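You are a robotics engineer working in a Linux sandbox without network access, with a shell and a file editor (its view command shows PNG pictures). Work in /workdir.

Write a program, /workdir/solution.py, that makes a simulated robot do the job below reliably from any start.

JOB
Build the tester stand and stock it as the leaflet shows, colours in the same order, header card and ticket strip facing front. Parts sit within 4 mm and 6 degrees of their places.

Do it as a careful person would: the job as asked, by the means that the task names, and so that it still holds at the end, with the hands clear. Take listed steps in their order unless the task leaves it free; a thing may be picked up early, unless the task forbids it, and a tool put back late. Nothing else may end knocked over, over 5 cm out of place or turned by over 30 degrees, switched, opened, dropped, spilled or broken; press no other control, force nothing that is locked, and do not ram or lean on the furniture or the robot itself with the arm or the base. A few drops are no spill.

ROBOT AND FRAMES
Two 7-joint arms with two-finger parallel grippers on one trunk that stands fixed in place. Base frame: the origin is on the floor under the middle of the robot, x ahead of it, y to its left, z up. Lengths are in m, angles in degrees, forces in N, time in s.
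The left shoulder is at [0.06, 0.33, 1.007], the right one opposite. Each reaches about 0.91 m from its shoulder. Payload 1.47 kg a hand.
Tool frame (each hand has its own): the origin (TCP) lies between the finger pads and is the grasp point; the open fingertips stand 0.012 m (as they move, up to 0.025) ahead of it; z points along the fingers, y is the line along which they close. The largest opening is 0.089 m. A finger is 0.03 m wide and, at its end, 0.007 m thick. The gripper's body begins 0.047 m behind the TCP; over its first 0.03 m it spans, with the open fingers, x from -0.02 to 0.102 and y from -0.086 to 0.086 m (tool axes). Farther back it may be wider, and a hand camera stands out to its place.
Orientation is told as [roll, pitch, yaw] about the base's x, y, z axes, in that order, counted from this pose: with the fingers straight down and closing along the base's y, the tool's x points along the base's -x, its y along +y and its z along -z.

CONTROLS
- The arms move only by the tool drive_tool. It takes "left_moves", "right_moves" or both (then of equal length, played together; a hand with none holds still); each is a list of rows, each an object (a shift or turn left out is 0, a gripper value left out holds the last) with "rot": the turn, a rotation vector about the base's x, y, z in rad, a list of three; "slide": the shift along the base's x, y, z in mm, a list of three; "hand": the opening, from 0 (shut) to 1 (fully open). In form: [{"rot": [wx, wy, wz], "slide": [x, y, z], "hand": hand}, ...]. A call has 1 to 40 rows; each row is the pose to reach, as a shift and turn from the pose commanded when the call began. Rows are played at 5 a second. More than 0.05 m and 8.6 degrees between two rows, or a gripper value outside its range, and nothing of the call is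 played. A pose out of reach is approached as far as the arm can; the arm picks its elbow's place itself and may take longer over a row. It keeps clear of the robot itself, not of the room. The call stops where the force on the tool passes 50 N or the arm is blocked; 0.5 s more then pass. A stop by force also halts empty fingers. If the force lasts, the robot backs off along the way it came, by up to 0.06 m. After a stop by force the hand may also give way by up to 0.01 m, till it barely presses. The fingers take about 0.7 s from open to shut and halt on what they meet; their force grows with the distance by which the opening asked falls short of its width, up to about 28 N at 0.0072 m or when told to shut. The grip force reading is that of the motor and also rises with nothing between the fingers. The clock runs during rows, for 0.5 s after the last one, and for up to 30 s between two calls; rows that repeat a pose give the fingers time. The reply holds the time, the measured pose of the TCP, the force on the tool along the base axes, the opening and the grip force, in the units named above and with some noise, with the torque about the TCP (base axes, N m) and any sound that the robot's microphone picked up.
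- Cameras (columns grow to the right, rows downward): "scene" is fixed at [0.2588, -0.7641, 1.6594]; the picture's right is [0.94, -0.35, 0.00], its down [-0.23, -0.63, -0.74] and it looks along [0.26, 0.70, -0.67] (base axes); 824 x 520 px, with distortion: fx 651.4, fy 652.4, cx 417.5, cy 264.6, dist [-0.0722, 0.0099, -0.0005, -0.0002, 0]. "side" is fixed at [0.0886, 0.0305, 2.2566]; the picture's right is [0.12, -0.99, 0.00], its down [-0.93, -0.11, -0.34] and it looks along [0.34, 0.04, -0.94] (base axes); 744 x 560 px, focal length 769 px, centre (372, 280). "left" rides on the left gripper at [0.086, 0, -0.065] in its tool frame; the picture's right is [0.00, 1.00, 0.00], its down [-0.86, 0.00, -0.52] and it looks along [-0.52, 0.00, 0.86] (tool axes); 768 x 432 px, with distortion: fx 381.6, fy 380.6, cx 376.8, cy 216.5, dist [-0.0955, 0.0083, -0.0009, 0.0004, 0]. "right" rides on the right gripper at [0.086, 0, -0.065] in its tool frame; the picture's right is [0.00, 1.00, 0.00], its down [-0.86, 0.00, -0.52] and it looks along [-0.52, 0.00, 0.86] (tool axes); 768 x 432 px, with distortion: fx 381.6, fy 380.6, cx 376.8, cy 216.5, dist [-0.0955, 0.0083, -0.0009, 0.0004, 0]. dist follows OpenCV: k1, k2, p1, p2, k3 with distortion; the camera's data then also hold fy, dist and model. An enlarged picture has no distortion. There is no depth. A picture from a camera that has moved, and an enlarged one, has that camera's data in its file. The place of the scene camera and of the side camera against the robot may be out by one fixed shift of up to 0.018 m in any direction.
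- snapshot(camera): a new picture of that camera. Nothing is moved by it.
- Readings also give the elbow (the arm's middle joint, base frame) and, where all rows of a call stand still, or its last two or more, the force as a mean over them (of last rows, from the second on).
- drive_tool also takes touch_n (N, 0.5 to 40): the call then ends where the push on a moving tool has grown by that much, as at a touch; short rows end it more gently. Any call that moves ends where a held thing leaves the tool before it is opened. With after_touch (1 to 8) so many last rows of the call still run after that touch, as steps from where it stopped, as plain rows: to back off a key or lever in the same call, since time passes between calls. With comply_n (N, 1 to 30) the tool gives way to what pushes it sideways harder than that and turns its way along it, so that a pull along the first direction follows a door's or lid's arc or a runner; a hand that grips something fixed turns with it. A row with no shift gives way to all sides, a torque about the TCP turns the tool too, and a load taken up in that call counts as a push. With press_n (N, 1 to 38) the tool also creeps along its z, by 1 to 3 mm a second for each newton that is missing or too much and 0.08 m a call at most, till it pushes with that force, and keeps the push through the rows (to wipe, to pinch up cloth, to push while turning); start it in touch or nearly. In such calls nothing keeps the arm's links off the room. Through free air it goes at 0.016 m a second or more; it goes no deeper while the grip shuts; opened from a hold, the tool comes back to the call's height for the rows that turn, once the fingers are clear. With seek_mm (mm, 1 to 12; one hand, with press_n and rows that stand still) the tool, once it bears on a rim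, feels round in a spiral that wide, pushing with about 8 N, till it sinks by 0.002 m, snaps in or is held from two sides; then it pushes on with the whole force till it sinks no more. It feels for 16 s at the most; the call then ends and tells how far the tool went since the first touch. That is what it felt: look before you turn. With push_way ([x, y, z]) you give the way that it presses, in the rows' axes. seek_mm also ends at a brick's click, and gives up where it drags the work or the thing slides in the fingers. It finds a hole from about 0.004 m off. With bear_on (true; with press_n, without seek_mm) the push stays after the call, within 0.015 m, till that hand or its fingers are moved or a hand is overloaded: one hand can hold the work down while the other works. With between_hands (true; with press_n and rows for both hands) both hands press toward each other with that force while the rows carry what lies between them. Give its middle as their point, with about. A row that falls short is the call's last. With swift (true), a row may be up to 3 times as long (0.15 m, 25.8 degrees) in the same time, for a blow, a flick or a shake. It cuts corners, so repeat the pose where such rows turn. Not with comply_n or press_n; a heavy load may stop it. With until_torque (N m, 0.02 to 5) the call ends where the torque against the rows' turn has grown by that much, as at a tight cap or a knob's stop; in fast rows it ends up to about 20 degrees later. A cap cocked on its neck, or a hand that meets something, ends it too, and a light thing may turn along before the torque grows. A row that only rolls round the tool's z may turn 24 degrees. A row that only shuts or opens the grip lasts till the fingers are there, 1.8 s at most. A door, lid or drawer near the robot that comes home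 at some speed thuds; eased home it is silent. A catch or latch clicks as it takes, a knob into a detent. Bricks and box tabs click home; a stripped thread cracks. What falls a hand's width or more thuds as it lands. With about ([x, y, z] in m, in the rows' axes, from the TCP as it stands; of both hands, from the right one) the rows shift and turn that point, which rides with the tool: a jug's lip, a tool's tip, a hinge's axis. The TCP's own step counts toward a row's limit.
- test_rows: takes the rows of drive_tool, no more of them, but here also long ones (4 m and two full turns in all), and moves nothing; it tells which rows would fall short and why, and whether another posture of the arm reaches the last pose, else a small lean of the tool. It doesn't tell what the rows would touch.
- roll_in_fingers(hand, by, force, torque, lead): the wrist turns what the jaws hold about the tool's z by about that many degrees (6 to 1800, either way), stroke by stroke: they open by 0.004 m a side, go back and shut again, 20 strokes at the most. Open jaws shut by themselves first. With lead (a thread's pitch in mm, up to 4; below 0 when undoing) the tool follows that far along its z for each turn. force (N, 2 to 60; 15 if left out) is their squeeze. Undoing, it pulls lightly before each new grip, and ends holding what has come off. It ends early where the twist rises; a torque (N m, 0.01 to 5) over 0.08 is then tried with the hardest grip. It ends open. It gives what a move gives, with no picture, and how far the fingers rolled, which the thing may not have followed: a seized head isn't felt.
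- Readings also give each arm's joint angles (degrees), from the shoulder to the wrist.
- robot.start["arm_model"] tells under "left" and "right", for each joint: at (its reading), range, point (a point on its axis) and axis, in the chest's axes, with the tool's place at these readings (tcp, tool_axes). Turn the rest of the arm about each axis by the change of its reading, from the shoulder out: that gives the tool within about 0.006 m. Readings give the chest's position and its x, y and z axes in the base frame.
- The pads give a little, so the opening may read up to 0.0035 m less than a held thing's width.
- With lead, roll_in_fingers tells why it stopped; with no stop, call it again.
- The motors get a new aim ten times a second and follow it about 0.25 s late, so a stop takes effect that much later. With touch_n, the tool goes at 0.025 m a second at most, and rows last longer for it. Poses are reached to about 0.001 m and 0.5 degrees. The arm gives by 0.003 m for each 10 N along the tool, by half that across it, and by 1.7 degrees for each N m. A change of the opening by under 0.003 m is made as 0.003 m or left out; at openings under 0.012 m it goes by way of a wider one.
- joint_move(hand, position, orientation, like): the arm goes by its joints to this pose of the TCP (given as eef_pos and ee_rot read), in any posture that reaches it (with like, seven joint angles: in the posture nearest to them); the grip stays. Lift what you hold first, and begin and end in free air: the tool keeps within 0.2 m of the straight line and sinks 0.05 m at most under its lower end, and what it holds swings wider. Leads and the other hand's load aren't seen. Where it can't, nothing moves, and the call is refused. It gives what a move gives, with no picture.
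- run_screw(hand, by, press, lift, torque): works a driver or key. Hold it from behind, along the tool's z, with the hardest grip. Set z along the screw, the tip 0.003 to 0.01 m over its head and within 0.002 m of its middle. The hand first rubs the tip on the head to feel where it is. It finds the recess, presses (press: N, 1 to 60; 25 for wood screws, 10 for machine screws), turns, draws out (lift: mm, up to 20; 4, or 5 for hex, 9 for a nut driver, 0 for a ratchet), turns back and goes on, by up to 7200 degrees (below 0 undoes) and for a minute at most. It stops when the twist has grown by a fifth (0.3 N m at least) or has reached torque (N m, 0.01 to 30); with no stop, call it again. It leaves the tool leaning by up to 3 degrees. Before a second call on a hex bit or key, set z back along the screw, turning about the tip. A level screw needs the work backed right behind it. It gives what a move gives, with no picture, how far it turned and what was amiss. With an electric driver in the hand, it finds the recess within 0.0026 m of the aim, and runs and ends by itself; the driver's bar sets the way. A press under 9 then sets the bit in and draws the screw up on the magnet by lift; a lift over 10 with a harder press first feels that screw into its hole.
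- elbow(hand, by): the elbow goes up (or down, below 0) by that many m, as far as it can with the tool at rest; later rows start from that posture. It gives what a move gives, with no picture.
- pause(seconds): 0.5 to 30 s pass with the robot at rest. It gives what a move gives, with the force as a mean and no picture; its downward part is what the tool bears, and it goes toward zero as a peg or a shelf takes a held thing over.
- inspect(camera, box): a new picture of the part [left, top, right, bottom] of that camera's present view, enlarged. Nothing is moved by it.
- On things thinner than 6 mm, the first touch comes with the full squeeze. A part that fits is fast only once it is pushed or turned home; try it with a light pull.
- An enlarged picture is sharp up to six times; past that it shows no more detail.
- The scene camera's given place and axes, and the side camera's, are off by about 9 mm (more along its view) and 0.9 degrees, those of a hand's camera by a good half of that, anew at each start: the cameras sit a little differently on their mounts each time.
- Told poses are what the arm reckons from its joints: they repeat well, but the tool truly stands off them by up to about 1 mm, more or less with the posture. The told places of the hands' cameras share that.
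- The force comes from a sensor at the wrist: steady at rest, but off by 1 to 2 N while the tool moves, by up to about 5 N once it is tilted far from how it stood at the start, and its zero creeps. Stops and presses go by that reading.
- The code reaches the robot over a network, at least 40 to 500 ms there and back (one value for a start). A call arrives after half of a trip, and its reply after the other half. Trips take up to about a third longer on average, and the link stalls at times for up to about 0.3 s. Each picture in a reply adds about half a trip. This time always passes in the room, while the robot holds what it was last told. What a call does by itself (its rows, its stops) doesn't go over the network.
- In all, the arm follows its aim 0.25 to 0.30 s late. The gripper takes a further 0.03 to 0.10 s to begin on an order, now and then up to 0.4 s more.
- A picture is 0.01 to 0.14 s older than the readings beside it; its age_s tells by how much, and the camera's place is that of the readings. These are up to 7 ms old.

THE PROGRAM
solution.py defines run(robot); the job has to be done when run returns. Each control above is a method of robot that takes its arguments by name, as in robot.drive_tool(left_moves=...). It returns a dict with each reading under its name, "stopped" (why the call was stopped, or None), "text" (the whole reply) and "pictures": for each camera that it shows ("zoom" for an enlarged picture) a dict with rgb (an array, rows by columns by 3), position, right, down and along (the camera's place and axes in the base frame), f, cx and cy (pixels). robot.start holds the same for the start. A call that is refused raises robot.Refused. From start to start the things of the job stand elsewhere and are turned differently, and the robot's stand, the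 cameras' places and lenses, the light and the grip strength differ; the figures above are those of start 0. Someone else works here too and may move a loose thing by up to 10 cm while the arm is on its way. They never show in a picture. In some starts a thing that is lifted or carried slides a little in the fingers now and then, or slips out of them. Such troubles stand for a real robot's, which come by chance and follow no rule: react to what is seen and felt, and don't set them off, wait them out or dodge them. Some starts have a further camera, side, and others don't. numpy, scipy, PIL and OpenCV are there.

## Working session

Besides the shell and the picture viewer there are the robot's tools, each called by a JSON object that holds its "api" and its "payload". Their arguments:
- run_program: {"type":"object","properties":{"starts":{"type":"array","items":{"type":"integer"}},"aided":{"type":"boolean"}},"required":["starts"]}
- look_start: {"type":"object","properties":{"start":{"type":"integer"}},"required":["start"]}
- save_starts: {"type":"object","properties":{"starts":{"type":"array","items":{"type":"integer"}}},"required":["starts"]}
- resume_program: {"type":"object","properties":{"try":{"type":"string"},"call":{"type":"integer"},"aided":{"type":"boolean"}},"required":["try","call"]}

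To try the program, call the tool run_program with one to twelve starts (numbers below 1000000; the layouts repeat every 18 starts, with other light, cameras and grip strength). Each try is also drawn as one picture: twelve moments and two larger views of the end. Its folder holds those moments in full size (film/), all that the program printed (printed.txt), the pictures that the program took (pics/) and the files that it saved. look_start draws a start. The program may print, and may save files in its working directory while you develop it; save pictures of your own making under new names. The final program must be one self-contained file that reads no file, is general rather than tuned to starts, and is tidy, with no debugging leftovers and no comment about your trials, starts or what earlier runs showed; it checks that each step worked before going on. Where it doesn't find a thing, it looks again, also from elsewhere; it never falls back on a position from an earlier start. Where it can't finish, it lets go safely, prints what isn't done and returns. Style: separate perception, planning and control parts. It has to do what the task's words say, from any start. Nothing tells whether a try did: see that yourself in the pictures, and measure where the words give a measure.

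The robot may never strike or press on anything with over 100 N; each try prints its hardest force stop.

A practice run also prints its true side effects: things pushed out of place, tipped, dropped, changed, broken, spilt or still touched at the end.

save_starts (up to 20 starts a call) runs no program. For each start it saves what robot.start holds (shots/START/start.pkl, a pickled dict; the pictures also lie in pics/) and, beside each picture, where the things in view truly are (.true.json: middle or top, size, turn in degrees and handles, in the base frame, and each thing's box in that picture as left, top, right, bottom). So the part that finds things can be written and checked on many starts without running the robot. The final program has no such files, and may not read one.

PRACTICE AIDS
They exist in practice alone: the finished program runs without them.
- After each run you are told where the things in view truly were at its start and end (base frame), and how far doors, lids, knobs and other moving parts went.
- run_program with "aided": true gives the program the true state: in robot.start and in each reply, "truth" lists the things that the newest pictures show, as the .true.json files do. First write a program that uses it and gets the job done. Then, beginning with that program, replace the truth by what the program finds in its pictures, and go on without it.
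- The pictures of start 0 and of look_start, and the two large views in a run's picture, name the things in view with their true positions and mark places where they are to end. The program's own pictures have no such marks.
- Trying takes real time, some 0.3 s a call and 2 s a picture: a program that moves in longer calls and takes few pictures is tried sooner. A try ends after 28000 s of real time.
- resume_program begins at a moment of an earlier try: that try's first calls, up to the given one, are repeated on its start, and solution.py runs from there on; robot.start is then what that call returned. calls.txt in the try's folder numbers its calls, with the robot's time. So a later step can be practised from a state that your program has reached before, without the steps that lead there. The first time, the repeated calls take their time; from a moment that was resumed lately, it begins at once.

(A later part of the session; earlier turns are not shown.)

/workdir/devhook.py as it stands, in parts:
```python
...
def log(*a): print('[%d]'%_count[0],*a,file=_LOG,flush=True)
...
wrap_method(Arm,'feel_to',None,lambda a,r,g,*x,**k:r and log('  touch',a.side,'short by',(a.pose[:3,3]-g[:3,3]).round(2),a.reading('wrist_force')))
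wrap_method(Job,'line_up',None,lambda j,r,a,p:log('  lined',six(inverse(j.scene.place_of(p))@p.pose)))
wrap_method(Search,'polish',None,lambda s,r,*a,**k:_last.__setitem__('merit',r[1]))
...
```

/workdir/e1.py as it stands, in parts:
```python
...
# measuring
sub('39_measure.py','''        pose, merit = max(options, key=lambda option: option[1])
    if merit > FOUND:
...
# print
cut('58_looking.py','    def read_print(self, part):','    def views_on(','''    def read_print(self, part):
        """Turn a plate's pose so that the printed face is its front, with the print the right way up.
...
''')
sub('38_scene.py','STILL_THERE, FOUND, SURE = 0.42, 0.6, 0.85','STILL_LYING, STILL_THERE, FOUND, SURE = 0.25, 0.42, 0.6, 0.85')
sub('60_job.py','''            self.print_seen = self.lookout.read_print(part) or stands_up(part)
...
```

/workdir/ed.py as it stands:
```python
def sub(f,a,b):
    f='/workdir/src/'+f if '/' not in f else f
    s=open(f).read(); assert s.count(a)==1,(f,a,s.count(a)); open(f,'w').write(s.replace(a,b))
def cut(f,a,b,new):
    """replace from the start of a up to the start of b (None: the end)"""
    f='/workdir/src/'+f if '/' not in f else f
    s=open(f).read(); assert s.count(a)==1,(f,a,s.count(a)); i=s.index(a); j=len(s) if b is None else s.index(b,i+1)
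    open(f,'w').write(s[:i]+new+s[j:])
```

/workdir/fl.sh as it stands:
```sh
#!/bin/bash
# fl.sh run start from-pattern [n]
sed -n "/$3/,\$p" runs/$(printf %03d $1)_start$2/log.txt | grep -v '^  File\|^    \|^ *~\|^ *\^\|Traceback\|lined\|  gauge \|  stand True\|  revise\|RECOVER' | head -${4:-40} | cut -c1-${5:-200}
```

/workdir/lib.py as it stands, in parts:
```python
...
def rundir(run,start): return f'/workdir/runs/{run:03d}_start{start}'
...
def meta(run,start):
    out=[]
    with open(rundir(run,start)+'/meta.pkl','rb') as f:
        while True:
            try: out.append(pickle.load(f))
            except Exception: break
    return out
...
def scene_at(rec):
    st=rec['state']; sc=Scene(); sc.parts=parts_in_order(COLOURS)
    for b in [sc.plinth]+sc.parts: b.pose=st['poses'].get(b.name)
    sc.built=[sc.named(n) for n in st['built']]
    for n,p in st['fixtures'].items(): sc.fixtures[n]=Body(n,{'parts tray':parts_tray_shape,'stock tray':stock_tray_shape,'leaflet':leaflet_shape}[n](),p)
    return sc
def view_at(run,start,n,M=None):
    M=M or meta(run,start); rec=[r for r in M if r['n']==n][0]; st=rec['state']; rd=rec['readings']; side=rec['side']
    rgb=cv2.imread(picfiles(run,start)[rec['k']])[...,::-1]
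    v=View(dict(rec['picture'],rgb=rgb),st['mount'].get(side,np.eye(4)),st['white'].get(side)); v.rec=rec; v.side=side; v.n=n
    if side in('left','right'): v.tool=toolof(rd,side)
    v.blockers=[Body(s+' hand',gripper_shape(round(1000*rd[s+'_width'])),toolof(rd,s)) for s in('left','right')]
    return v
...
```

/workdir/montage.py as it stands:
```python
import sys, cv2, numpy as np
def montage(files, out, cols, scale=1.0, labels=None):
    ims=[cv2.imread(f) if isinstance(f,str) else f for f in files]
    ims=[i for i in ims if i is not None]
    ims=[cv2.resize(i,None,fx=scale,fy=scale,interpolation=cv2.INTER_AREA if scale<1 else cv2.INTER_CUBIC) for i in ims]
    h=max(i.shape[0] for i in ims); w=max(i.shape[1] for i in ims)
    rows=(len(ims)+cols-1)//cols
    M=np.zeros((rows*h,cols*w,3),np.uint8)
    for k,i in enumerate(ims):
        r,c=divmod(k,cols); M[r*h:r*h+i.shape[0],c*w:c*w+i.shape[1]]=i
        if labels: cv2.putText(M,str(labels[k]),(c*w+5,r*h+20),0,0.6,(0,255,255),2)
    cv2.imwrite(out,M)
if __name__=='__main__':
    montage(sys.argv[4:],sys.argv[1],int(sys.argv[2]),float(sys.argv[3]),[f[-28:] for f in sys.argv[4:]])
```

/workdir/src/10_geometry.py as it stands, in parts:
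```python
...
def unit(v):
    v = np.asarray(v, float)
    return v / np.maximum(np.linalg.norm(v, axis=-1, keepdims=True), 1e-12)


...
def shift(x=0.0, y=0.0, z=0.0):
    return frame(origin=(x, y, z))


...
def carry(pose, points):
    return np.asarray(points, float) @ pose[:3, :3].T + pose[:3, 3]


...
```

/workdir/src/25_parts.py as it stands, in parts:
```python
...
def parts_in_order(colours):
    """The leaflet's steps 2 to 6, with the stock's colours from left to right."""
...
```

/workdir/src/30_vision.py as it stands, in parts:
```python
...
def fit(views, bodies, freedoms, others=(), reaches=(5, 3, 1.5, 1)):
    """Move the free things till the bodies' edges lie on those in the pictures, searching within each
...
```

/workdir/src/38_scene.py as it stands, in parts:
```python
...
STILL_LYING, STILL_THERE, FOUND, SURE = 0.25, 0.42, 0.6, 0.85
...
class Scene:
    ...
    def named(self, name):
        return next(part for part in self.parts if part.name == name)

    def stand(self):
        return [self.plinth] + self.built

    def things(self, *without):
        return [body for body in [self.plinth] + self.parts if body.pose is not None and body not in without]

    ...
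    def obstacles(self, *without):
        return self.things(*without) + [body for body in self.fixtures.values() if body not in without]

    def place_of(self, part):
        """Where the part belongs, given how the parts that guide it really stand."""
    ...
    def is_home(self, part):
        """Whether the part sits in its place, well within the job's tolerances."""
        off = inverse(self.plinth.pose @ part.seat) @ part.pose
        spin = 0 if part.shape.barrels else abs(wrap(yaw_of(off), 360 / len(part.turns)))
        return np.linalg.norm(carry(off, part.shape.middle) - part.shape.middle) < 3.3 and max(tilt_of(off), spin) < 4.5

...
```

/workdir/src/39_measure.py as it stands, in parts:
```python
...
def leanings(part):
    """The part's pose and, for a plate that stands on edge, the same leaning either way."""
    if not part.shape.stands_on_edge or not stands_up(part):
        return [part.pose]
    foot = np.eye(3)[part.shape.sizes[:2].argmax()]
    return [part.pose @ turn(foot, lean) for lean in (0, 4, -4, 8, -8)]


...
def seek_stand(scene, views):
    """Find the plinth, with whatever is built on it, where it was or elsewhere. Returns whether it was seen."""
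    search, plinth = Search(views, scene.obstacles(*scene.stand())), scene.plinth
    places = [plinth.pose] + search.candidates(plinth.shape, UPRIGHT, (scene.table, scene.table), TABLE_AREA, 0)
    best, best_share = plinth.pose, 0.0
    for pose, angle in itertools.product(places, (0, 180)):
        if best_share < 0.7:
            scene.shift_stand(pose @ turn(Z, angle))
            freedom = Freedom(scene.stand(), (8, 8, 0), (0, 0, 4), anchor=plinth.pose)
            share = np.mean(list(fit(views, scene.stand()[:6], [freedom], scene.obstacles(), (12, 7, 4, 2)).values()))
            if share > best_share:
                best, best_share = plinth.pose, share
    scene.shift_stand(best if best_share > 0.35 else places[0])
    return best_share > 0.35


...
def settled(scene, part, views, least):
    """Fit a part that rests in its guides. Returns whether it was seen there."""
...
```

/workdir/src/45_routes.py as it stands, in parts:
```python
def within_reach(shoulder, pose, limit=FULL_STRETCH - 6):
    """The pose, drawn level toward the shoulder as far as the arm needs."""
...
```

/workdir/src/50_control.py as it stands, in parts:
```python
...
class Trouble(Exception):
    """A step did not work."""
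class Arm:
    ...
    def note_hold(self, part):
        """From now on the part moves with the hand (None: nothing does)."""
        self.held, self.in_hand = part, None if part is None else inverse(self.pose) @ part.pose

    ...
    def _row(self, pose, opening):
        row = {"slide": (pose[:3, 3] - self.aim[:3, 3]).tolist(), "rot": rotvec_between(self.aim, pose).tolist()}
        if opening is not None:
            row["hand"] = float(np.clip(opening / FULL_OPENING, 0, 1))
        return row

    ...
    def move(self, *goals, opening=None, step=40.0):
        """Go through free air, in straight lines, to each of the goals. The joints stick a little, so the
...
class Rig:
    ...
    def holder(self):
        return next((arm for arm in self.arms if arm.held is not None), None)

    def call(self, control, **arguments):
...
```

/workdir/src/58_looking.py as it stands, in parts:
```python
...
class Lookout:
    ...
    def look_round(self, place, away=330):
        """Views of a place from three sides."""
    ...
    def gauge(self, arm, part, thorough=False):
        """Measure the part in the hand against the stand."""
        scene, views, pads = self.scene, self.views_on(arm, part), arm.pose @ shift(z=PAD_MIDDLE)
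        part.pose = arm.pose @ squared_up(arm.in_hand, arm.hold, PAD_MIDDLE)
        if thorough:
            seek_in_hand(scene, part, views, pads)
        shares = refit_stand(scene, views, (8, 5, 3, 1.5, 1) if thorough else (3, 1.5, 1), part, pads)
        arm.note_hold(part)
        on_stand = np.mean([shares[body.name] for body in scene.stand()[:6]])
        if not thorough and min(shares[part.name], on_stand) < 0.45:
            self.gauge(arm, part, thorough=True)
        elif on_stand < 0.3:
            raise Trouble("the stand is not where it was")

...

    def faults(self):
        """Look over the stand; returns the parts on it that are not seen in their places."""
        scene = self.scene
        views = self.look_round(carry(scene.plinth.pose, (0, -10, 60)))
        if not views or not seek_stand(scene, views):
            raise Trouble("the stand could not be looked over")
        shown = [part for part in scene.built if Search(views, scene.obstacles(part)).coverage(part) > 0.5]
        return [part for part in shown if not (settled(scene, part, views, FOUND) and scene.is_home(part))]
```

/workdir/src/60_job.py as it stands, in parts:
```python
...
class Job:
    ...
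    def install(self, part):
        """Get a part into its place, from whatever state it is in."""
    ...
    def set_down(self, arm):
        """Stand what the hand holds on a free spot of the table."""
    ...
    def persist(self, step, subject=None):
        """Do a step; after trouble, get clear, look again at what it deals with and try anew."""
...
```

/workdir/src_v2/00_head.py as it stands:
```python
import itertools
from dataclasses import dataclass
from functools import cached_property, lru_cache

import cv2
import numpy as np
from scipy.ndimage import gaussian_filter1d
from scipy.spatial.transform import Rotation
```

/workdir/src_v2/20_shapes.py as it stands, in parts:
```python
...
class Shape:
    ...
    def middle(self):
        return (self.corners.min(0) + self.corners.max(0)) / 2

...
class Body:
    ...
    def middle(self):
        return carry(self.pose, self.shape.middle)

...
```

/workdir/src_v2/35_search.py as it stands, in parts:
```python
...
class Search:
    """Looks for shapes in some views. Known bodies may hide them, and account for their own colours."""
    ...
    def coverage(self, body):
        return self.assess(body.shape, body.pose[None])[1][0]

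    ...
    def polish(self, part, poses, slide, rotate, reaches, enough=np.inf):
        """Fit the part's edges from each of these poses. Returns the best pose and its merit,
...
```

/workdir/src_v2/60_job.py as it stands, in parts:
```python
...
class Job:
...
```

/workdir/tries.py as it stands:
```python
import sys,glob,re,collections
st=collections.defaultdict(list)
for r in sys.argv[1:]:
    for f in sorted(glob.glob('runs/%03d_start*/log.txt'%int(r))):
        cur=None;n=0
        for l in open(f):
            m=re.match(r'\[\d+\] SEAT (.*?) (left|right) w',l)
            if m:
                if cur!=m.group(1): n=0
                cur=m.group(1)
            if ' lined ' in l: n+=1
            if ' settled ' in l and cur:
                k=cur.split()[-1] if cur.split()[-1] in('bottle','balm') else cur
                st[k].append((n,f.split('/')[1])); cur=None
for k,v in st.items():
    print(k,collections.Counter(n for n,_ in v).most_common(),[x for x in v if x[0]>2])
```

```bash
cd /workdir && cat > t27.py <<'E'
from lib import *
import re
run=int(sys.argv[1])
for st in map(int,sys.argv[2:]):
    M=meta(run,st); n0=int(re.search(r'\[(\d+)\] FAULTS',open(rundir(run,st)+'/log.txt').read()).group(1))
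    ns=[r['n'] for r in M if r['n']>n0 and 'k' in r][:3]
    views=[view_at(run,st,n,M) for n in ns]; sc=scene_at(views[-1].rec)
    # seats by colour order
    order=[n.split()[0] for n in views[-1].rec['state']['poses'] if 'bottle' in n][::-1]
    P={p.name:p for p in parts_in_order(order)}
    for p in sc.parts: p.seat,p.anchors=P[p.name].seat,P[p.name].anchors
    seek_stand(sc,views)
    out=[]
    for p in sc.built[5:]:
        s=Search(views,sc.obstacles(p)); cov=s.coverage(p); keep=p.pose
        p.pose=sc.place_of(p); pose,m=s.polish(p,leanings(p),(1,1,0),1.5,(3,1.5,1)); p.pose=pose; h=sc.is_home(p); p.pose=keep
        out.append('%s%s %.2f/%.2f%s'%(p.name[0],p.name.split()[1][:2],cov,m,'' if h else '!'))
    print(st,' '.join(out))
E
python3 t27.py 21 2 3 5 7 9 11 12 14
```

```text
2 pbo 0.92/0.83 bbo 1.08/0.93 gbo 0.97/0.92 ybo 0.35/0.99 rbo 0.88/0.89 pba 2.14/1.20 bba 2.15/1.08 gba 2.16/1.10 yba 1.78/0.92 rba 2.13/1.13 tst 2.52/0.97 hca 1.63/1.16
3 pbo 0.94/0.89 bbo 0.96/0.85 gbo 1.02/0.84 ybo 0.46/0.91 rbo 0.99/0.85 pba 1.91/1.12 bba 2.08/1.03 gba 2.24/1.15 yba 1.92/1.06 rba 2.07/1.20 tst 2.43/1.03 hca 1.74/1.15
5 pbo 0.96/0.97 bbo 0.92/1.01 gbo 1.02/1.09 ybo 0.43/0.90 rbo 0.98/1.01 pba 2.02/1.15 bba 2.18/1.09 gba 2.19/1.16 yba 1.95/1.00 rba 2.15/1.22 tst 1.87/0.97 hca 1.73/1.19
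7 pbo 0.91/0.98 bbo 1.01/0.85 gbo 1.00/0.91 ybo 0.43/0.95 rbo 0.90/1.03 pba 2.07/1.18 bba 2.24/1.08 gba 2.10/1.14 yba 1.73/0.96 rba 2.08/1.20 tst 2.02/0.84 hca 1.78/1.22
9 pbo 1.00/0.92 bbo 0.94/0.98 gbo 1.11/0.91 ybo 0.38/0.81 rbo 0.92/0.92 pba 2.15/1.18 bba 2.10/1.05 gba 2.15/1.10 yba 2.00/0.96 rba 2.10/1.22 tst 2.47/1.00 hca 1.66/1.11
11 pbo 0.90/0.93 bbo 0.97/0.91 gbo 1.09/0.95 ybo 0.43/0.88 rbo 1.03/0.87 pba 2.07/1.07 bba 2.24/1.06 gba 2.16/1.08 yba 1.86/0.97 rba 2.06/1.23 tst 2.49/0.94 hca 1.68/1.09
12 pbo 0.98/0.89 bbo 0.98/0.90 gbo 1.01/0.82 ybo 0.43/0.83 rbo 0.98/0.89 pba 2.06/1.12 bba 2.20/1.05 gba 2.14/1.21 yba 1.89/1.02 rba 2.07/1.21 tst 2.06/0.93 hca 1.73/1.03
14 pbo 0.91/0.80 bbo 0.96/0.79 gbo 1.09/0.78 ybo 0.35/0.77 rbo 1.10/0.80 pba 1.99/1.07 bba 2.10/1.03 gba 2.10/1.13 yba 1.99/1.00 rba 2.23/1.10 tst 2.38/0.93 hca 1.76/1.02
```

```bash
cd /workdir && cat > e2.py <<'E'
from ed import *
cut('58_looking.py','    def faults(self):',None,'''    def faults(self):
        """Look over the stand; returns the parts in its frame that are not seen in their places."""
        scene = self.scene
        views = self.look_round(carry(scene.plinth.pose, (0, -10, 60)))
        if not views or not seek_stand(scene, views):
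            raise Trouble("the stand could not be looked over")
        shown = [part for part in scene.built if part not in scene.framework() and Search(views, scene.obstacles(part)).coverage(part) > 0.3]
        return [part for part in shown if not (settled(scene, part, views, FOUND) and scene.is_home(part))]


''')
sub('38_scene.py','''    def things(self, *without):
''','''    def framework(self):
        """The plinth with the riser, sides and shelves, as far as they are built."""
        return self.stand()[:6]

    def things(self, *without):
''')
sub('58_looking.py','for body in scene.stand()[:6]])','for body in scene.framework()])')
sub('39_measure.py','fit(views, scene.stand()[:6],','fit(views, scene.framework(),')
sub('00_head.py','import itertools\n','''"""Builds the tester stand and stocks it as its leaflet shows.

Perception fits models of the parts to the pictures of the hands' cameras, planning chooses grasps and
free paths among them, and control moves the arms. The job runs through the leaflet's steps: it measures
each part in the hand against the stand, lowers it by touch and checks its seat before going on.
"""

import itertools
''')
E
python3 e2.py && sed -i "s/wrap_method(Job,'line_up',None,lambda j,r,a,p:/wrap_method(Job,'line_up',None,lambda j,r,a,p,n:/" devhook.py && cat > exp.py <<'E'


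# experiment: let chosen parts fall once, to practise the rescue
_PLAN={'plates':(['riser','right side','left side','ticket strip','header card'],['left side','ticket strip','header card']),
       'round':(['riser','right side','left side','low shelf','high shelf','purple bottle','yellow bottle','green bottle','blue balm','red balm','yellow balm'],['purple bottle','yellow bottle','green bottle','blue balm','red balm','yellow balm'])}
_MODE='MODE'
def _build(self):
    scene=self.scene; seed=int(abs(self.rig.readings['left_eef_pos'][0]*1e4+self.rig.readings['right_eef_pos'][1]*1e5))+SEED
    rng=np.random.default_rng(seed); todo,drops=_PLAN[_MODE if _MODE in _PLAN else list(_PLAN)[seed%2]]; drops=list(drops)
    pick=self.pick
    def dropping(part):
        arm=pick(part)
        if part.name in drops:
            drops.remove(part.name)
            toward=unit((scene.plinth.middle()-part.middle())*(1,1,0)+rng.normal(0,120,3)*(1,1,0))
            up=rng.uniform(5,50); way=toward*rng.uniform(25,70)
            arm.move(within_reach(arm.shoulder,shift(z=up)@arm.aim))
            poses=[shift(*way*s/3)@arm.aim for s in (1,2,3,4,4)]
            rows=[arm._row(p,None if k<1 else arm.opening+25) for k,p in enumerate(poses)]
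            arm.note_hold(None); self.rig.call('drive_tool',**{arm.side+'_moves':rows}); arm.aim=arm.pose
            log('DROPPED',part.name,'up %.0f'%up)
            raise Trouble('dropped on purpose')
        return arm
    self.pick=dropping
    self.persist(self.lookout.survey); self.persist(self.bring_plinth, scene.plinth)
    for name in todo:
        part=scene.named(name)
        try: self.persist(lambda:self.install(part),part)
        except Trouble:
            log('GAVE UP',name)
            if self.rig.holder(): self.persist(lambda:self.set_down(self.rig.holder()))
            if 'side' in name: todo[:]=[n for n in todo if n!='header card']
        if name=='riser': self.persist(self.draw_tray)
Job.build=_build
E
./build.sh dev
```

```text
2417 solution.py
```

{"api": "run_program", "payload": {"starts": [36,37,40,42,44,46,49,51,52,53], "aided": true}}

```text
start 36: the program ran to its end; ended at 779 s after 482 calls; force stops 0; side effects: none; picture: runs/023_start36/film.png
truly, at the start (base frame, m): stand plinth middle [0.645, 0.16, 0.749], turned 31.0 degrees; stand side middle [0.744, 0.507, 0.8], turned -91.0 degrees; stand side middle [0.742, 0.375, 0.8], turned -91.0 degrees; riser block middle [0.551, 0.443, 0.76], turned -91.0 degrees; small-hole shelf middle [0.617, 0.442, 0.763], turned -91.0 degrees; large-hole shelf middle [0.689, 0.442, 0.763], turned -91.0 degrees; header card middle [0.781, 0.441, 0.784], turned -91.0 degrees; ticket strip middle [0.576, -0.125, 0.76], turned -90.0 degrees; red tester bottle middle [0.579, -0.289, 0.783], turned -32.0 degrees; red lip balm middle [0.634, -0.077, 0.78], turned -90.0 degrees; yellow tester bottle middle [0.696, -0.029, 0.789], turned -90.0 degrees; yellow lip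 balm middle [0.604, -0.242, 0.778], turned 13.0 degrees; green tester bottle middle [0.696, -0.221, 0.789], turned -90.0 degrees; green lip balm middle [0.634, -0.029, 0.78], turned -90.0 degrees; blue tester bottle middle [0.696, -0.077, 0.789], turned -90.0 degrees; blue lip balm middle [0.682, -0.283, 0.774], turned 51.0 degrees
truly, at the end (base frame, m): stand plinth middle [0.4, 0.092, 0.749], turned -89.0 degrees; stand side middle [0.405, 0.194, 0.802], turned 1.0 degrees; stand side middle [0.408, -0.01, 0.802], turned 1.0 degrees; riser block middle [0.423, 0.092, 0.768], turned -89.0 degrees; small-hole shelf middle [0.376, 0.091, 0.787], turned -89.0 degrees; large-hole shelf middle [0.423, 0.092, 0.821], turned -89.0 degrees; header card middle [0.456, 0.093, 0.866], turned -89.0 degrees; ticket strip middle [0.341, 0.091, 0.764], turned -89.0 degrees; red tester bottle middle [0.421, 0.165, 0.828], turned 16.0 degrees; red lip balm middle [0.374, 0.163, 0.792], turned -55.0 degrees; yellow tester bottle middle [0.422, 0.128, 0.828], turned -60.0 degrees; yellow lip balm middle [0.374, 0.127, 0.792], turned 64.0 degrees; green tester bottle middle [0.422, 0.093, 0.828], turned -50.0 degrees; green lip balm middle [0.375, 0.091, 0.792], turned -54.0 degrees; blue tester bottle middle [0.423, 0.057, 0.828], turned -63.0 degrees; blue lip balm middle [0.375, 0.056, 0.792], turned 101.0 degrees
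The stand is built and stocked.

start 37: the program ran to its end; ended at 910 s after 483 calls; force stops 0; side effects: none; picture: runs/023_start37/film.png
truly, at the start (base frame, m): stand plinth middle [0.61, 0.063, 0.749], turned -76.0 degrees; stand side middle [0.732, 0.418, 0.8], turned -90.0 degrees; stand side middle [0.732, 0.286, 0.8], turned -90.0 degrees; riser block middle [0.54, 0.352, 0.76], turned -90.0 degrees; small-hole shelf middle [0.606, 0.352, 0.763], turned -90.0 degrees; large-hole shelf middle [0.678, 0.352, 0.763], turned -90.0 degrees; header card middle [0.769, 0.352, 0.784], turned -90.0 degrees; ticket strip middle [0.57, -0.219, 0.76], turned -89.0 degrees; red tester bottle middle [0.573, -0.306, 0.787], turned -89.0 degrees; red lip balm middle [0.627, -0.17, 0.78], turned -89.0 degrees; yellow tester bottle middle [0.689, -0.121, 0.789], turned -89.0 degrees; yellow lip balm middle [0.562, -0.383, 0.774], turned 73.0 degrees; green tester bottle middle [0.691, -0.313, 0.789], turned -89.0 degrees; green lip balm middle [0.627, -0.122, 0.78], turned -89.0 degrees; blue tester bottle middle [0.689, -0.169, 0.789], turned -89.0 degrees; blue lip balm middle [0.577, -0.115, 0.778], turned -22.0 degrees
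truly, at the end (base frame, m): stand plinth middle [0.4, 0.051, 0.749], turned -89.0 degrees; stand side middle [0.408, -0.051, 0.802], turned 1.0 degrees; stand side middle [0.405, 0.153, 0.802], turned 1.0 degrees; riser block middle [0.422, 0.051, 0.768], turned -89.0 degrees; small-hole shelf middle [0.375, 0.051, 0.787], turned -89.0 degrees; large-hole shelf middle [0.422, 0.051, 0.821], turned -89.0 degrees; header card middle [0.456, 0.051, 0.866], turned -89.0 degrees; ticket strip middle [0.34, 0.05, 0.764], turned -89.0 degrees; red tester bottle middle [0.421, 0.123, 0.828], turned -35.0 degrees; red lip balm middle [0.373, 0.123, 0.792], turned -55.0 degrees; yellow tester bottle middle [0.421, 0.086, 0.828], turned -62.0 degrees; yellow lip balm middle [0.374, 0.087, 0.792], turned 127.0 degrees; green tester bottle middle [0.423, 0.051, 0.828], turned -52.0 degrees; green lip balm middle [0.374, 0.051, 0.792], turned -38.0 degrees; blue tester bottle middle [0.422, 0.015, 0.828], turned -60.0 degrees; blue lip balm middle [0.375, 0.015, 0.792], turned 6.0 degrees
The stand is built and stocked.

start 40: the program ran to its end; ended at 840 s after 508 calls; force stops 0; side effects: none; picture: runs/023_start40/film.png
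truly, at the start (base frame, m): stand plinth middle [0.616, 0.059, 0.749], turned -2.0 degrees; stand side middle [0.732, 0.418, 0.8], turned -90.0 degrees; stand side middle [0.732, 0.286, 0.8], turned -90.0 degrees; riser block middle [0.415, 0.393, 0.756], turned 114.0 degrees; small-hole shelf middle [0.606, 0.352, 0.763], turned -90.0 degrees; large-hole shelf middle [0.678, 0.352, 0.763], turned -90.0 degrees; header card middle [0.769, 0.352, 0.784], turned -90.0 degrees; ticket strip middle [0.576, -0.225, 0.76], turned -90.0 degrees; red tester bottle middle [0.696, -0.273, 0.789], turned -90.0 degrees; red lip balm middle [0.582, -0.13, 0.778], turned -69.0 degrees; yellow tester bottle middle [0.696, -0.129, 0.789], turned -90.0 degrees; yellow lip balm middle [0.561, -0.341, 0.778], turned -46.0 degrees; green tester bottle middle [0.696, -0.321, 0.789], turned -90.0 degrees; green lip balm middle [0.634, -0.129, 0.78], turned -90.0 degrees; blue tester bottle middle [0.696, -0.177, 0.789], turned -90.0 degrees; blue lip balm middle [0.712, -0.385, 0.774], turned 52.0 degrees
truly, at the end (base frame, m): stand plinth middle [0.4, 0.05, 0.749], turned -90.0 degrees; stand side middle [0.407, -0.053, 0.802], turned 0.0 degrees; stand side middle [0.406, 0.151, 0.802], turned 0.0 degrees; riser block middle [0.423, 0.049, 0.768], turned 90.0 degrees; small-hole shelf middle [0.375, 0.049, 0.787], turned -90.0 degrees; large-hole shelf middle [0.422, 0.049, 0.821], turned -90.0 degrees; header card middle [0.456, 0.05, 0.866], turned -90.0 degrees; ticket strip middle [0.34, 0.049, 0.764], turned -90.0 degrees; red tester bottle middle [0.421, 0.121, 0.828], turned -49.0 degrees; red lip balm middle [0.374, 0.121, 0.792], turned -33.0 degrees; yellow tester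 bottle middle [0.422, 0.084, 0.828], turned -63.0 degrees; yellow lip balm middle [0.374, 0.085, 0.792], turned 12.0 degrees; green tester bottle middle [0.422, 0.049, 0.828], turned -54.0 degrees; green lip balm middle [0.374, 0.049, 0.792], turned -64.0 degrees; blue tester bottle middle [0.421, 0.013, 0.828], turned -64.0 degrees; blue lip balm middle [0.375, 0.013, 0.792], turned 100.0 degrees
The stand is built and stocked.

start 42: the program ran to its end; ended at 868 s after 476 calls; force stops 0; side effects: none; picture: runs/023_start42/film.png
truly, at the start (base frame, m): stand plinth middle [0.571, 0.157, 0.749], turned -147.0 degrees; stand side middle [0.732, 0.518, 0.8], turned -90.0 degrees; stand side middle [0.732, 0.386, 0.8], turned -90.0 degrees; riser block middle [0.54, 0.452, 0.76], turned -90.0 degrees; small-hole shelf middle [0.606, 0.452, 0.763], turned -90.0 degrees; large-hole shelf middle [0.678, 0.452, 0.763], turned -90.0 degrees; header card middle [0.769, 0.452, 0.784], turned -90.0 degrees; ticket strip middle [0.576, -0.125, 0.76], turned -90.0 degrees; red tester bottle middle [0.696, -0.173, 0.789], turned -90.0 degrees; red lip balm middle [0.561, -0.237, 0.778], turned 7.0 degrees; yellow tester bottle middle [0.696, -0.029, 0.789], turned -90.0 degrees; yellow lip balm middle [0.634, -0.221, 0.78], turned -90.0 degrees; green tester bottle middle [0.696, -0.125, 0.789], turned -141.0 degrees; green lip balm middle [0.634, -0.029, 0.78], turned -90.0 degrees; blue tester bottle middle [0.696, -0.077, 0.789], turned -90.0 degrees; blue lip balm middle [0.66, -0.284, 0.774], turned 162.0 degrees
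truly, at the end (base frame, m): stand plinth middle [0.4, 0.092, 0.749], turned -91.0 degrees; stand side middle [0.408, 0.194, 0.802], turned -1.0 degrees; stand side middle [0.405, -0.01, 0.802], turned -1.0 degrees; riser block middle [0.423, 0.092, 0.768], turned -91.0 degrees; small-hole shelf middle [0.375, 0.092, 0.787], turned -91.0 degrees; large-hole shelf middle [0.423, 0.092, 0.821], turned -90.0 degrees; header card middle [0.456, 0.091, 0.866], turned -91.0 degrees; ticket strip middle [0.34, 0.094, 0.764], turned -91.0 degrees; red tester bottle middle [0.423, 0.164, 0.828], turned -45.0 degrees; red lip balm middle [0.375, 0.164, 0.792], turned 56.0 degrees; yellow tester bottle middle [0.423, 0.127, 0.828], turned -71.0 degrees; yellow lip balm middle [0.375, 0.128, 0.792], turned -43.0 degrees; green tester bottle middle [0.422, 0.092, 0.828], turned -106.0 degrees; green lip balm middle [0.375, 0.092, 0.792], turned -66.0 degrees; blue tester bottle middle [0.422, 0.056, 0.828], turned -59.0 degrees; blue lip balm middle [0.374, 0.056, 0.792], turned -146.0 degrees
The stand is built and stocked.

start 44: the program ran to its end; ended at 834 s after 489 calls; force stops 0; side effects: none; picture: runs/023_start44/film.png
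truly, at the start (base frame, m): stand plinth middle [0.557, 0.072, 0.749], turned 147.0 degrees; stand side middle [0.732, 0.418, 0.8], turned -90.0 degrees; stand side middle [0.732, 0.286, 0.8], turned -90.0 degrees; riser block middle [0.54, 0.352, 0.76], turned -90.0 degrees; small-hole shelf middle [0.606, 0.352, 0.763], turned -90.0 degrees; large-hole shelf middle [0.678, 0.352, 0.763], turned -90.0 degrees; header card middle [0.769, 0.352, 0.784], turned -90.0 degrees; ticket strip middle [0.575, -0.21, 0.76], turned -92.0 degrees; red tester bottle middle [0.692, -0.263, 0.789], turned -92.0 degrees; red lip balm middle [0.625, -0.383, 0.774], turned 52.0 degrees; yellow tester bottle middle [0.699, -0.119, 0.789], turned -92.0 degrees; yellow lip balm middle [0.563, -0.377, 0.774], turned -1.0 degrees; green tester bottle middle [0.69, -0.311, 0.789], turned -92.0 degrees; green lip balm middle [0.586, -0.125, 0.778], turned 157.0 degrees; blue tester bottle middle [0.697, -0.167, 0.789], turned -92.0 degrees; blue lip balm middle [0.63, -0.261, 0.78], turned -77.0 degrees
truly, at the end (base frame, m): stand plinth middle [0.4, 0.053, 0.749], turned -90.0 degrees; stand side middle [0.406, -0.049, 0.802], turned 0.0 degrees; stand side middle [0.407, 0.155, 0.802], turned 0.0 degrees; riser block middle [0.423, 0.053, 0.768], turned -90.0 degrees; small-hole shelf middle [0.376, 0.053, 0.787], turned -90.0 degrees; large-hole shelf middle [0.423, 0.054, 0.821], turned -90.0 degrees; header card middle [0.456, 0.053, 0.866], turned -90.0 degrees; ticket strip middle [0.341, 0.054, 0.764], turned -90.0 degrees; red tester bottle middle [0.422, 0.126, 0.828], turned -53.0 degrees; red lip balm middle [0.376, 0.126, 0.792], turned 104.0 degrees; yellow tester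 bottle middle [0.423, 0.09, 0.828], turned -61.0 degrees; yellow lip balm middle [0.376, 0.089, 0.792], turned 55.0 degrees; green tester bottle middle [0.423, 0.054, 0.828], turned -57.0 degrees; green lip balm middle [0.376, 0.053, 0.792], turned -167.0 degrees; blue tester bottle middle [0.423, 0.018, 0.828], turned -64.0 degrees; blue lip balm middle [0.375, 0.017, 0.792], turned -33.0 degrees
The stand is built and stocked.

start 46: the program ran to its end; ended at 1015 s after 524 calls; force stops 0; side effects: none; picture: runs/023_start46/film.png
truly, at the start (base frame, m): stand plinth middle [0.609, -0.047, 0.749], turned -34.0 degrees; stand side middle [0.79, 0.311, 0.8], turned -91.0 degrees; stand side middle [0.787, 0.179, 0.8], turned -91.0 degrees; riser block middle [0.596, 0.249, 0.76], turned -91.0 degrees; small-hole shelf middle [0.662, 0.248, 0.763], turned -91.0 degrees; large-hole shelf middle [0.734, 0.246, 0.763], turned -91.0 degrees; header card middle [0.826, 0.244, 0.784], turned -91.0 degrees; ticket strip middle [0.626, -0.325, 0.76], turned -90.0 degrees; red tester bottle middle [0.746, -0.373, 0.789], turned -90.0 degrees; red lip balm middle [0.684, -0.277, 0.78], turned -90.0 degrees; yellow tester bottle middle [0.746, -0.229, 0.789], turned -90.0 degrees; yellow lip balm middle [0.691, -0.47, 0.774], turned 124.0 degrees; green tester bottle middle [0.746, -0.421, 0.789], turned -90.0 degrees; green lip balm middle [0.684, -0.229, 0.78], turned -90.0 degrees; blue tester bottle middle [0.746, -0.277, 0.789], turned -90.0 degrees; blue lip balm middle [0.64, -0.222, 0.778], turned 66.0 degrees
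truly, at the end (base frame, m): stand plinth middle [0.43, -0.039, 0.749], turned -90.0 degrees; stand side middle [0.436, 0.063, 0.802], turned 1.0 degrees; stand side middle [0.437, -0.141, 0.802], turned 0.0 degrees; riser block middle [0.453, -0.039, 0.768], turned -90.0 degrees; small-hole shelf middle [0.406, -0.038, 0.787], turned -90.0 degrees; large-hole shelf middle [0.453, -0.039, 0.821], turned -89.0 degrees; header card middle [0.486, -0.038, 0.866], turned -90.0 degrees; ticket strip middle [0.371, -0.039, 0.764], turned -90.0 degrees; red tester bottle middle [0.452, 0.034, 0.828], turned -51.0 degrees; red lip balm middle [0.405, 0.034, 0.792], turned -48.0 degrees; yellow tester bottle middle [0.452, -0.003, 0.828], turned -56.0 degrees; yellow lip balm middle [0.405, -0.002, 0.792], turned -179.0 degrees; green tester bottle middle [0.452, -0.039, 0.828], turned -63.0 degrees; green lip balm middle [0.405, -0.038, 0.792], turned -56.0 degrees; blue tester bottle middle [0.453, -0.075, 0.828], turned -67.0 degrees; blue lip balm middle [0.405, -0.074, 0.792], turned 79.0 degrees
Trouble: the ticket strip slipped out of the fingers.
The stand is built and stocked.

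start 49: the program ran to its end; ended at 1055 s after 566 calls; force stops 0; side effects: none; picture: runs/023_start49/film.png
truly, at the start (base frame, m): stand plinth middle [0.608, 0.168, 0.749], turned -93.0 degrees; stand side middle [0.732, 0.518, 0.8], turned -90.0 degrees; stand side middle [0.732, 0.386, 0.8], turned -90.0 degrees; riser block middle [0.425, 0.46, 0.756], turned -104.0 degrees; small-hole shelf middle [0.606, 0.452, 0.763], turned -90.0 degrees; large-hole shelf middle [0.678, 0.452, 0.763], turned -90.0 degrees; header card middle [0.769, 0.452, 0.784], turned -90.0 degrees; ticket strip middle [0.576, -0.125, 0.76], turned -90.0 degrees; red tester bottle middle [0.696, -0.173, 0.789], turned -90.0 degrees; red lip balm middle [0.634, -0.077, 0.78], turned -90.0 degrees; yellow tester bottle middle [0.696, -0.029, 0.789], turned -90.0 degrees; yellow lip balm middle [0.708, -0.287, 0.774], turned 167.0 degrees; green tester bottle middle [0.696, -0.221, 0.789], turned -90.0 degrees; green lip balm middle [0.634, -0.029, 0.78], turned -90.0 degrees; blue tester bottle middle [0.696, -0.077, 0.789], turned -90.0 degrees; blue lip balm middle [0.625, -0.284, 0.774], turned -132.0 degrees
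truly, at the end (base frame, m): stand plinth middle [0.401, 0.088, 0.749], turned -90.0 degrees; stand side middle [0.407, -0.014, 0.802], turned 0.0 degrees; stand side middle [0.407, 0.19, 0.802], turned 0.0 degrees; riser block middle [0.422, 0.088, 0.768], turned -90.0 degrees; small-hole shelf middle [0.376, 0.088, 0.787], turned -90.0 degrees; large-hole shelf middle [0.423, 0.088, 0.821], turned -90.0 degrees; header card middle [0.456, 0.088, 0.866], turned -90.0 degrees; ticket strip middle [0.341, 0.088, 0.764], turned -90.0 degrees; red tester bottle middle [0.423, 0.16, 0.828], turned -46.0 degrees; red lip balm middle [0.377, 0.161, 0.792], turned -55.0 degrees; yellow tester bottle middle [0.423, 0.125, 0.828], turned -68.0 degrees; yellow lip balm middle [0.376, 0.125, 0.792], turned -137.0 degrees; green tester bottle middle [0.423, 0.089, 0.828], turned -60.0 degrees; green lip balm middle [0.376, 0.089, 0.792], turned -33.0 degrees; blue tester bottle middle [0.423, 0.053, 0.828], turned -66.0 degrees; blue lip balm middle [0.375, 0.052, 0.792], turned -95.0 degrees
Trouble: the high shelf slipped out of the fingers.
The stand is built and stocked.

start 51: the program ran to its end; ended at 792 s after 482 calls; force stops 0; side effects: none; picture: runs/023_start51/film.png
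truly, at the start (base frame, m): stand plinth middle [0.618, 0.034, 0.749], turned 177.0 degrees; stand side middle [0.732, 0.418, 0.8], turned -90.0 degrees; stand side middle [0.732, 0.286, 0.8], turned -90.0 degrees; riser block middle [0.54, 0.352, 0.76], turned -90.0 degrees; small-hole shelf middle [0.606, 0.352, 0.763], turned -90.0 degrees; large-hole shelf middle [0.678, 0.352, 0.763], turned -90.0 degrees; header card middle [0.769, 0.352, 0.784], turned -90.0 degrees; ticket strip middle [0.576, -0.225, 0.76], turned -90.0 degrees; red tester bottle middle [0.715, -0.388, 0.783], turned -167.0 degrees; red lip balm middle [0.559, -0.315, 0.778], turned 168.0 degrees; yellow tester bottle middle [0.696, -0.129, 0.789], turned -90.0 degrees; yellow lip balm middle [0.673, -0.392, 0.774], turned -53.0 degrees; green tester bottle middle [0.696, -0.321, 0.789], turned -90.0 degrees; green lip balm middle [0.602, -0.127, 0.778], turned -102.0 degrees; blue tester bottle middle [0.696, -0.177, 0.789], turned -90.0 degrees; blue lip balm middle [0.634, -0.225, 0.78], turned -90.0 degrees
truly, at the end (base frame, m): stand plinth middle [0.401, 0.052, 0.749], turned -90.0 degrees; stand side middle [0.407, -0.051, 0.802], turned 0.0 degrees; stand side middle [0.408, 0.153, 0.802], turned -1.0 degrees; riser block middle [0.423, 0.051, 0.768], turned -90.0 degrees; small-hole shelf middle [0.376, 0.051, 0.787], turned -90.0 degrees; large-hole shelf middle [0.423, 0.052, 0.821], turned -90.0 degrees; header card middle [0.456, 0.05, 0.866], turned -91.0 degrees; ticket strip middle [0.341, 0.052, 0.764], turned -90.0 degrees; red tester bottle middle [0.423, 0.124, 0.828], turned -103.0 degrees; red lip balm middle [0.375, 0.123, 0.792], turned -141.0 degrees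; yellow tester bottle middle [0.423, 0.087, 0.828], turned -64.0 degrees; yellow lip balm middle [0.375, 0.087, 0.792], turned 0.0 degrees; green tester bottle middle [0.423, 0.052, 0.828], turned -43.0 degrees; green lip balm middle [0.376, 0.051, 0.792], turned -68.0 degrees; blue tester bottle middle [0.422, 0.016, 0.828], turned -65.0 degrees; blue lip balm middle [0.375, 0.015, 0.792], turned -49.0 degrees
The stand is built and stocked.

start 52: the program ran to its end; ended at 804 s after 467 calls; force stops 0; side effects: none; picture: runs/023_start52/film.png
truly, at the start (base frame, m): stand plinth middle [0.635, 0.071, 0.749], turned 8.0 degrees; stand side middle [0.736, 0.45, 0.8], turned -91.0 degrees; stand side middle [0.733, 0.318, 0.8], turned -91.0 degrees; riser block middle [0.413, 0.465, 0.756], turned 83.0 degrees; small-hole shelf middle [0.609, 0.386, 0.763], turned -91.0 degrees; large-hole shelf middle [0.681, 0.385, 0.763], turned -91.0 degrees; header card middle [0.772, 0.383, 0.784], turned -91.0 degrees; ticket strip middle [0.576, -0.175, 0.76], turned -90.0 degrees; red tester bottle middle [0.722, -0.333, 0.783], turned -71.0 degrees; red lip balm middle [0.584, -0.333, 0.774], turned 140.0 degrees; yellow tester bottle middle [0.696, -0.079, 0.789], turned -90.0 degrees; yellow lip balm middle [0.599, -0.089, 0.778], turned 163.0 degrees; green tester bottle middle [0.696, -0.271, 0.789], turned -90.0 degrees; green lip balm middle [0.634, -0.079, 0.78], turned -90.0 degrees; blue tester bottle middle [0.647, -0.339, 0.783], turned -66.0 degrees; blue lip balm middle [0.561, -0.065, 0.778], turned 16.0 degrees
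truly, at the end (base frame, m): stand plinth middle [0.4, 0.089, 0.749], turned -89.0 degrees; stand side middle [0.408, -0.013, 0.802], turned 1.0 degrees; stand side middle [0.405, 0.191, 0.802], turned 1.0 degrees; riser block middle [0.423, 0.089, 0.768], turned 91.0 degrees; small-hole shelf middle [0.376, 0.088, 0.787], turned -89.0 degrees; large-hole shelf middle [0.423, 0.089, 0.821], turned -89.0 degrees; header card middle [0.456, 0.09, 0.866], turned -89.0 degrees; ticket strip middle [0.341, 0.088, 0.764], turned -89.0 degrees; red tester bottle middle [0.421, 0.161, 0.828], turned -19.0 degrees; red lip balm middle [0.374, 0.16, 0.792], turned -168.0 degrees; yellow tester bottle middle [0.422, 0.125, 0.828], turned -56.0 degrees; yellow lip balm middle [0.374, 0.125, 0.792], turned -167.0 degrees; green tester bottle middle [0.423, 0.089, 0.828], turned -44.0 degrees; green lip balm middle [0.375, 0.089, 0.792], turned 56.0 degrees; blue tester bottle middle [0.423, 0.054, 0.828], turned -25.0 degrees; blue lip balm middle [0.375, 0.052, 0.792], turned 43.0 degrees
The stand is built and stocked.

start 53: the program ran to its end; ended at 865 s after 495 calls; force stops 0; side effects: none; picture: runs/023_start53/film.png
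truly, at the start (base frame, m): stand plinth middle [0.618, -0.024, 0.749], turned -156.0 degrees; stand side middle [0.782, 0.318, 0.8], turned -90.0 degrees; stand side middle [0.782, 0.186, 0.8], turned -90.0 degrees; riser block middle [0.59, 0.252, 0.76], turned -90.0 degrees; small-hole shelf middle [0.656, 0.252, 0.763], turned -90.0 degrees; large-hole shelf middle [0.728, 0.252, 0.763], turned -90.0 degrees; header card middle [0.819, 0.252, 0.784], turned -90.0 degrees; ticket strip middle [0.626, -0.325, 0.76], turned -90.0 degrees; red tester bottle middle [0.746, -0.373, 0.789], turned -90.0 degrees; red lip balm middle [0.684, -0.277, 0.78], turned -90.0 degrees; yellow tester bottle middle [0.746, -0.229, 0.789], turned -90.0 degrees; yellow lip balm middle [0.672, -0.465, 0.774], turned 53.0 degrees; green tester bottle middle [0.735, -0.485, 0.783], turned -94.0 degrees; green lip balm middle [0.684, -0.229, 0.78], turned -90.0 degrees; blue tester bottle middle [0.746, -0.277, 0.789], turned -90.0 degrees; blue lip balm middle [0.637, -0.237, 0.778], turned -65.0 degrees
truly, at the end (base frame, m): stand plinth middle [0.43, -0.035, 0.749], turned -90.0 degrees; stand side middle [0.436, -0.138, 0.802], turned 0.0 degrees; stand side middle [0.437, 0.067, 0.802], turned -1.0 degrees; riser block middle [0.453, -0.036, 0.768], turned -90.0 degrees; small-hole shelf middle [0.406, -0.035, 0.787], turned -90.0 degrees; large-hole shelf middle [0.453, -0.035, 0.821], turned -91.0 degrees; header card middle [0.486, -0.035, 0.866], turned -90.0 degrees; ticket strip middle [0.371, -0.035, 0.764], turned -90.0 degrees; red tester bottle middle [0.454, 0.037, 0.828], turned -45.0 degrees; red lip balm middle [0.405, 0.037, 0.792], turned -41.0 degrees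; yellow tester bottle middle [0.454, 0.0, 0.828], turned -60.0 degrees; yellow lip balm middle [0.405, 0.001, 0.792], turned 112.0 degrees; green tester bottle middle [0.453, -0.034, 0.828], turned -49.0 degrees; green lip balm middle [0.405, -0.035, 0.792], turned -58.0 degrees; blue tester bottle middle [0.452, -0.072, 0.828], turned -55.0 degrees; blue lip balm middle [0.406, -0.071, 0.792], turned -34.0 degrees
The stand is built and stocked.
```

```bash
cd /workdir && ls runs/023_start46 | head -20; python3 tries.py 23; grep -h "faults\|TROUBLE\|END" runs/023_start*/log.txt | cut -c1-120; ./fl.sh 23 46 'PICK ticket' 45 170
```

```text
calls.txt
film
film.png
log.txt
meta.pkl
pics
printed.txt
raw.txt
solution.py
riser [(1, 6), (2, 3), (6, 1)] [(6, '023_start49')]
right side [(1, 9), (2, 1)] []
left side [(1, 10)] []
low shelf [(1, 10)] []
high shelf [(1, 10)] []
bottle [(1, 50)] []
balm [(1, 50)] []
ticket strip [(1, 8), (2, 1), (3, 1)] [(3, '023_start53')]
header card [(1, 10)] []
[473] faults []
[482] END t 779.0 cpu 55
[474] faults []
[483] END t 909.7 cpu 54
[499] faults []
[508] END t 839.5 cpu 57
[467] faults []
[476] END t 867.4 cpu 53
[480] faults []
[489] END t 833.5 cpu 55
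[422] !! TROUBLE the ticket strip slipped out of the fingers
[514] faults []
[524] END t 1015.2 cpu 57
[191] !! TROUBLE the high shelf slipped out of the fingers
[556] faults []
[566] END t 1054.9 cpu 65
[473] faults []
[482] END t 791.5 cpu 55
[458] faults []
[467] END t 803.9 cpu 54
[485] faults []
[495] END t 864.7 cpu 56
[407] PICK ticket strip [ 626.2 -325.9  744.4] t 749.2
[411]   confirm ticket strip True m1.06 [1.8 -4.1 0.2|-7.8 -0.7 0.5] T[1.8 0.7 0.5] t0
[411]   ink ticket strip (np.False_, np.float64(0.21887134351540255), np.float64(0.6205555144884684))
[415]   confirm ticket strip True m1.03 [1.2 -2.0 0.3|-4.0 -0.1 -0.4] T[0.9 -0.5 0.6] t0
[419]   confirm ticket strip True m0.94 [1.6 0.0 -0.0|-0.2 -0.0 -0.1] T[1.0 -2.0 0.6] t0
[421] SEAT ticket strip right w4.1 hand [-1.4 0.0 42.9|0.0 179.9 -0.0]
[422]    >> stopped in row 4 (right hand): the held thing left the tool; the commanded pose is now the measured one
[422] !! TROUBLE the ticket strip slipped out of the fingers
[431]   seek ticket strip ['0.85', '1.17'] [ 623. -332.  758.] tilt 104 yaw 68 T[-0.5 -1.0 1.1] t99
[431] PICK ticket strip [ 609.1 -326.2  762. ] t 811.6
[433]   confirm ticket strip True m0.66 [-0.3 -0.2 -0.2|-0.2 1.2 0.5] T[-0.7 -0.9 1.0] t99
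[433]   ink ticket strip (np.False_, np.float64(0.1474499826529432), np.float64(0.6702573529411765))
[435]   confirm ticket strip True m1.11 [0.0 0.1 0.5|-0.1 1.1 -0.2] T[-0.4 -1.4 0.7] t99
[439]   confirm ticket strip True m1.08 [1.1 0.3 0.2|0.0 0.1 -0.5] T[-0.7 -2.5 0.4] t99
[440]   clasp w32.1 [0.5, -1.3, 0.8] T[-0.6 -2.5 0.4] t99
[441] HAND_OVER right ticket strip w32.1
[446]   in air dh [-2.3 -1.4 0.2|-0.1 0.0 0.7] T[0.5 -0.3 1.3] t43 lean 47 [-123.7, -14.4, 175.4, 117.7, 69.6, 28.2, -176.0] [-122.3, 71.5, 118.3, 150.5, -16.0, 65.8, 31.
[452]   handed w4.1 [-0.8, -0.2, -0.5]
[452] SEAT ticket strip left w4.1 hand [26.1 0.0 46.7|-179.3 0.0 -15.8]
[457]   gauge* ticket strip off [-0.1 0.8 150.4|9.1 0.7 -0.1] share 0.80/0.88 dh [-0.4 -0.2 -0.1|0.2 0.7 -0.1] ds 0.5 T[0.0 -0.3 0.7] t9 w4.1
[464]   touch left short by [ 0.09 -0.    4.51] [-1.1, 0.3, -0.6]
[474]   settled ticket strip True m0.99 off [1.1 0.5 0.0|9.7 0.1 -0.6] home False T[0.2 -1.1 -1.7] t8
[474] RIGHT_UP
[477]   touch left short by [-0.34 -0.45  6.16] [-0.5, -0.7, -0.6]
[481]   settled ticket strip True m1.03 off [-0.3 0.8 -0.0|-0.6 -1.1 -1.1] home True T[1.5 1.0 -1.5] t0
[481] PICK header card [745.2 242.5 745.2] t 911.8
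[484]   confirm header card True m1.12 [0.1 0.4 -0.7|4.0 -0.4 -0.5] T[-1.1 -0.3 0.5] t3
[484]   ink header card (np.True_, np.float64(0.20359550561797754), np.float64(0.5781989120151372))
[488]   confirm header card True m1.07 [-1.0 0.9 -0.0|0.5 0.0 0.6] T[-0.5 0.6 0.5] t3
[492]   confirm header card True m0.96 [-0.2 0.1 -0.0|-0.0 0.0 -0.0] T[-0.4 0.8 0.5] t3
[494] SEAT header card left w4.1 hand [-0.3 0.0 82.4|0.0 179.9 0.0]
[497]   gauge* header card off [-1.5 0.4 65.4|-0.6 0.7 0.2] share 0.70/0.94 dh [-0.8 -1.2 -5.0|-0.7 1.0 -0.1] ds 2.0 T[-0.4 0.3 0.9] t1 w4.1
[507]   settled header card True m1.05 off [-2.7 0.3 -0.1|-2.8 1.1 -2.0] home True T[0.8 1.1 0.4] t0
[507] FAULTS?
[514]   settled purple bottle True m0.93 off [0.3 -0.2 0.0|0.1 -0.6 -0.0] home True 
[514]   settled blue bottle True m0.96 off [0.2 -0.7 -0.0|-0.0 -0.0 -0.0] home True T[-0.6 -0.5 0.5] t0
[514]   settled green bottle True m0.95 off [0.1 -0.7 0.0|0.1 -0.0 0.0] home True T[0.0 -0.4 0.5] t0
[514]   settled yellow bottle True m1.00 off [0.5 -0.6 0.0|0.2 -0.0 0.0] home True T[-0.2 -0.8 0.5] t0
[514]   settled red bottle True m0.89 off [-0.3 -0.1 0.0|0.4 -0.2 -0.0] home True T[-0.2 -1.0 0.5] t0
[514]   settled purple balm True m1.14 off [-0.6 -0.5 -0.0|-0.2 -0.5 -0.0] home True 
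[514]   settled blue balm True m1.03 off [-0.8 -0.3 0.0|-0.2 -0.3 0.0] home True T[-0.1 -0.8 0.5] t0
[514]   settled green balm True m1.14 off [-1.1 -0.2 0.0|-0.2 -0.0 0.0] home True T[-0.3 -0.6 0.5] t0
[514]   settled yellow balm True m1.01 off [-1.2 0.2 -0.0|0.0 0.1 -0.0] home True T[-0.3 -0.6 0.5] t0
[514]   settled red balm True m1.13 off [-1.4 0.1 0.0|-0.2 0.2 0.0] home True T[-0.5 -0.5 0.5] t0
[514]   settled ticket strip True m0.96 off [0.1 0.1 0.0|0.3 0.3 0.3] home True T[-0.2 -1.1 -1.5] t0
```

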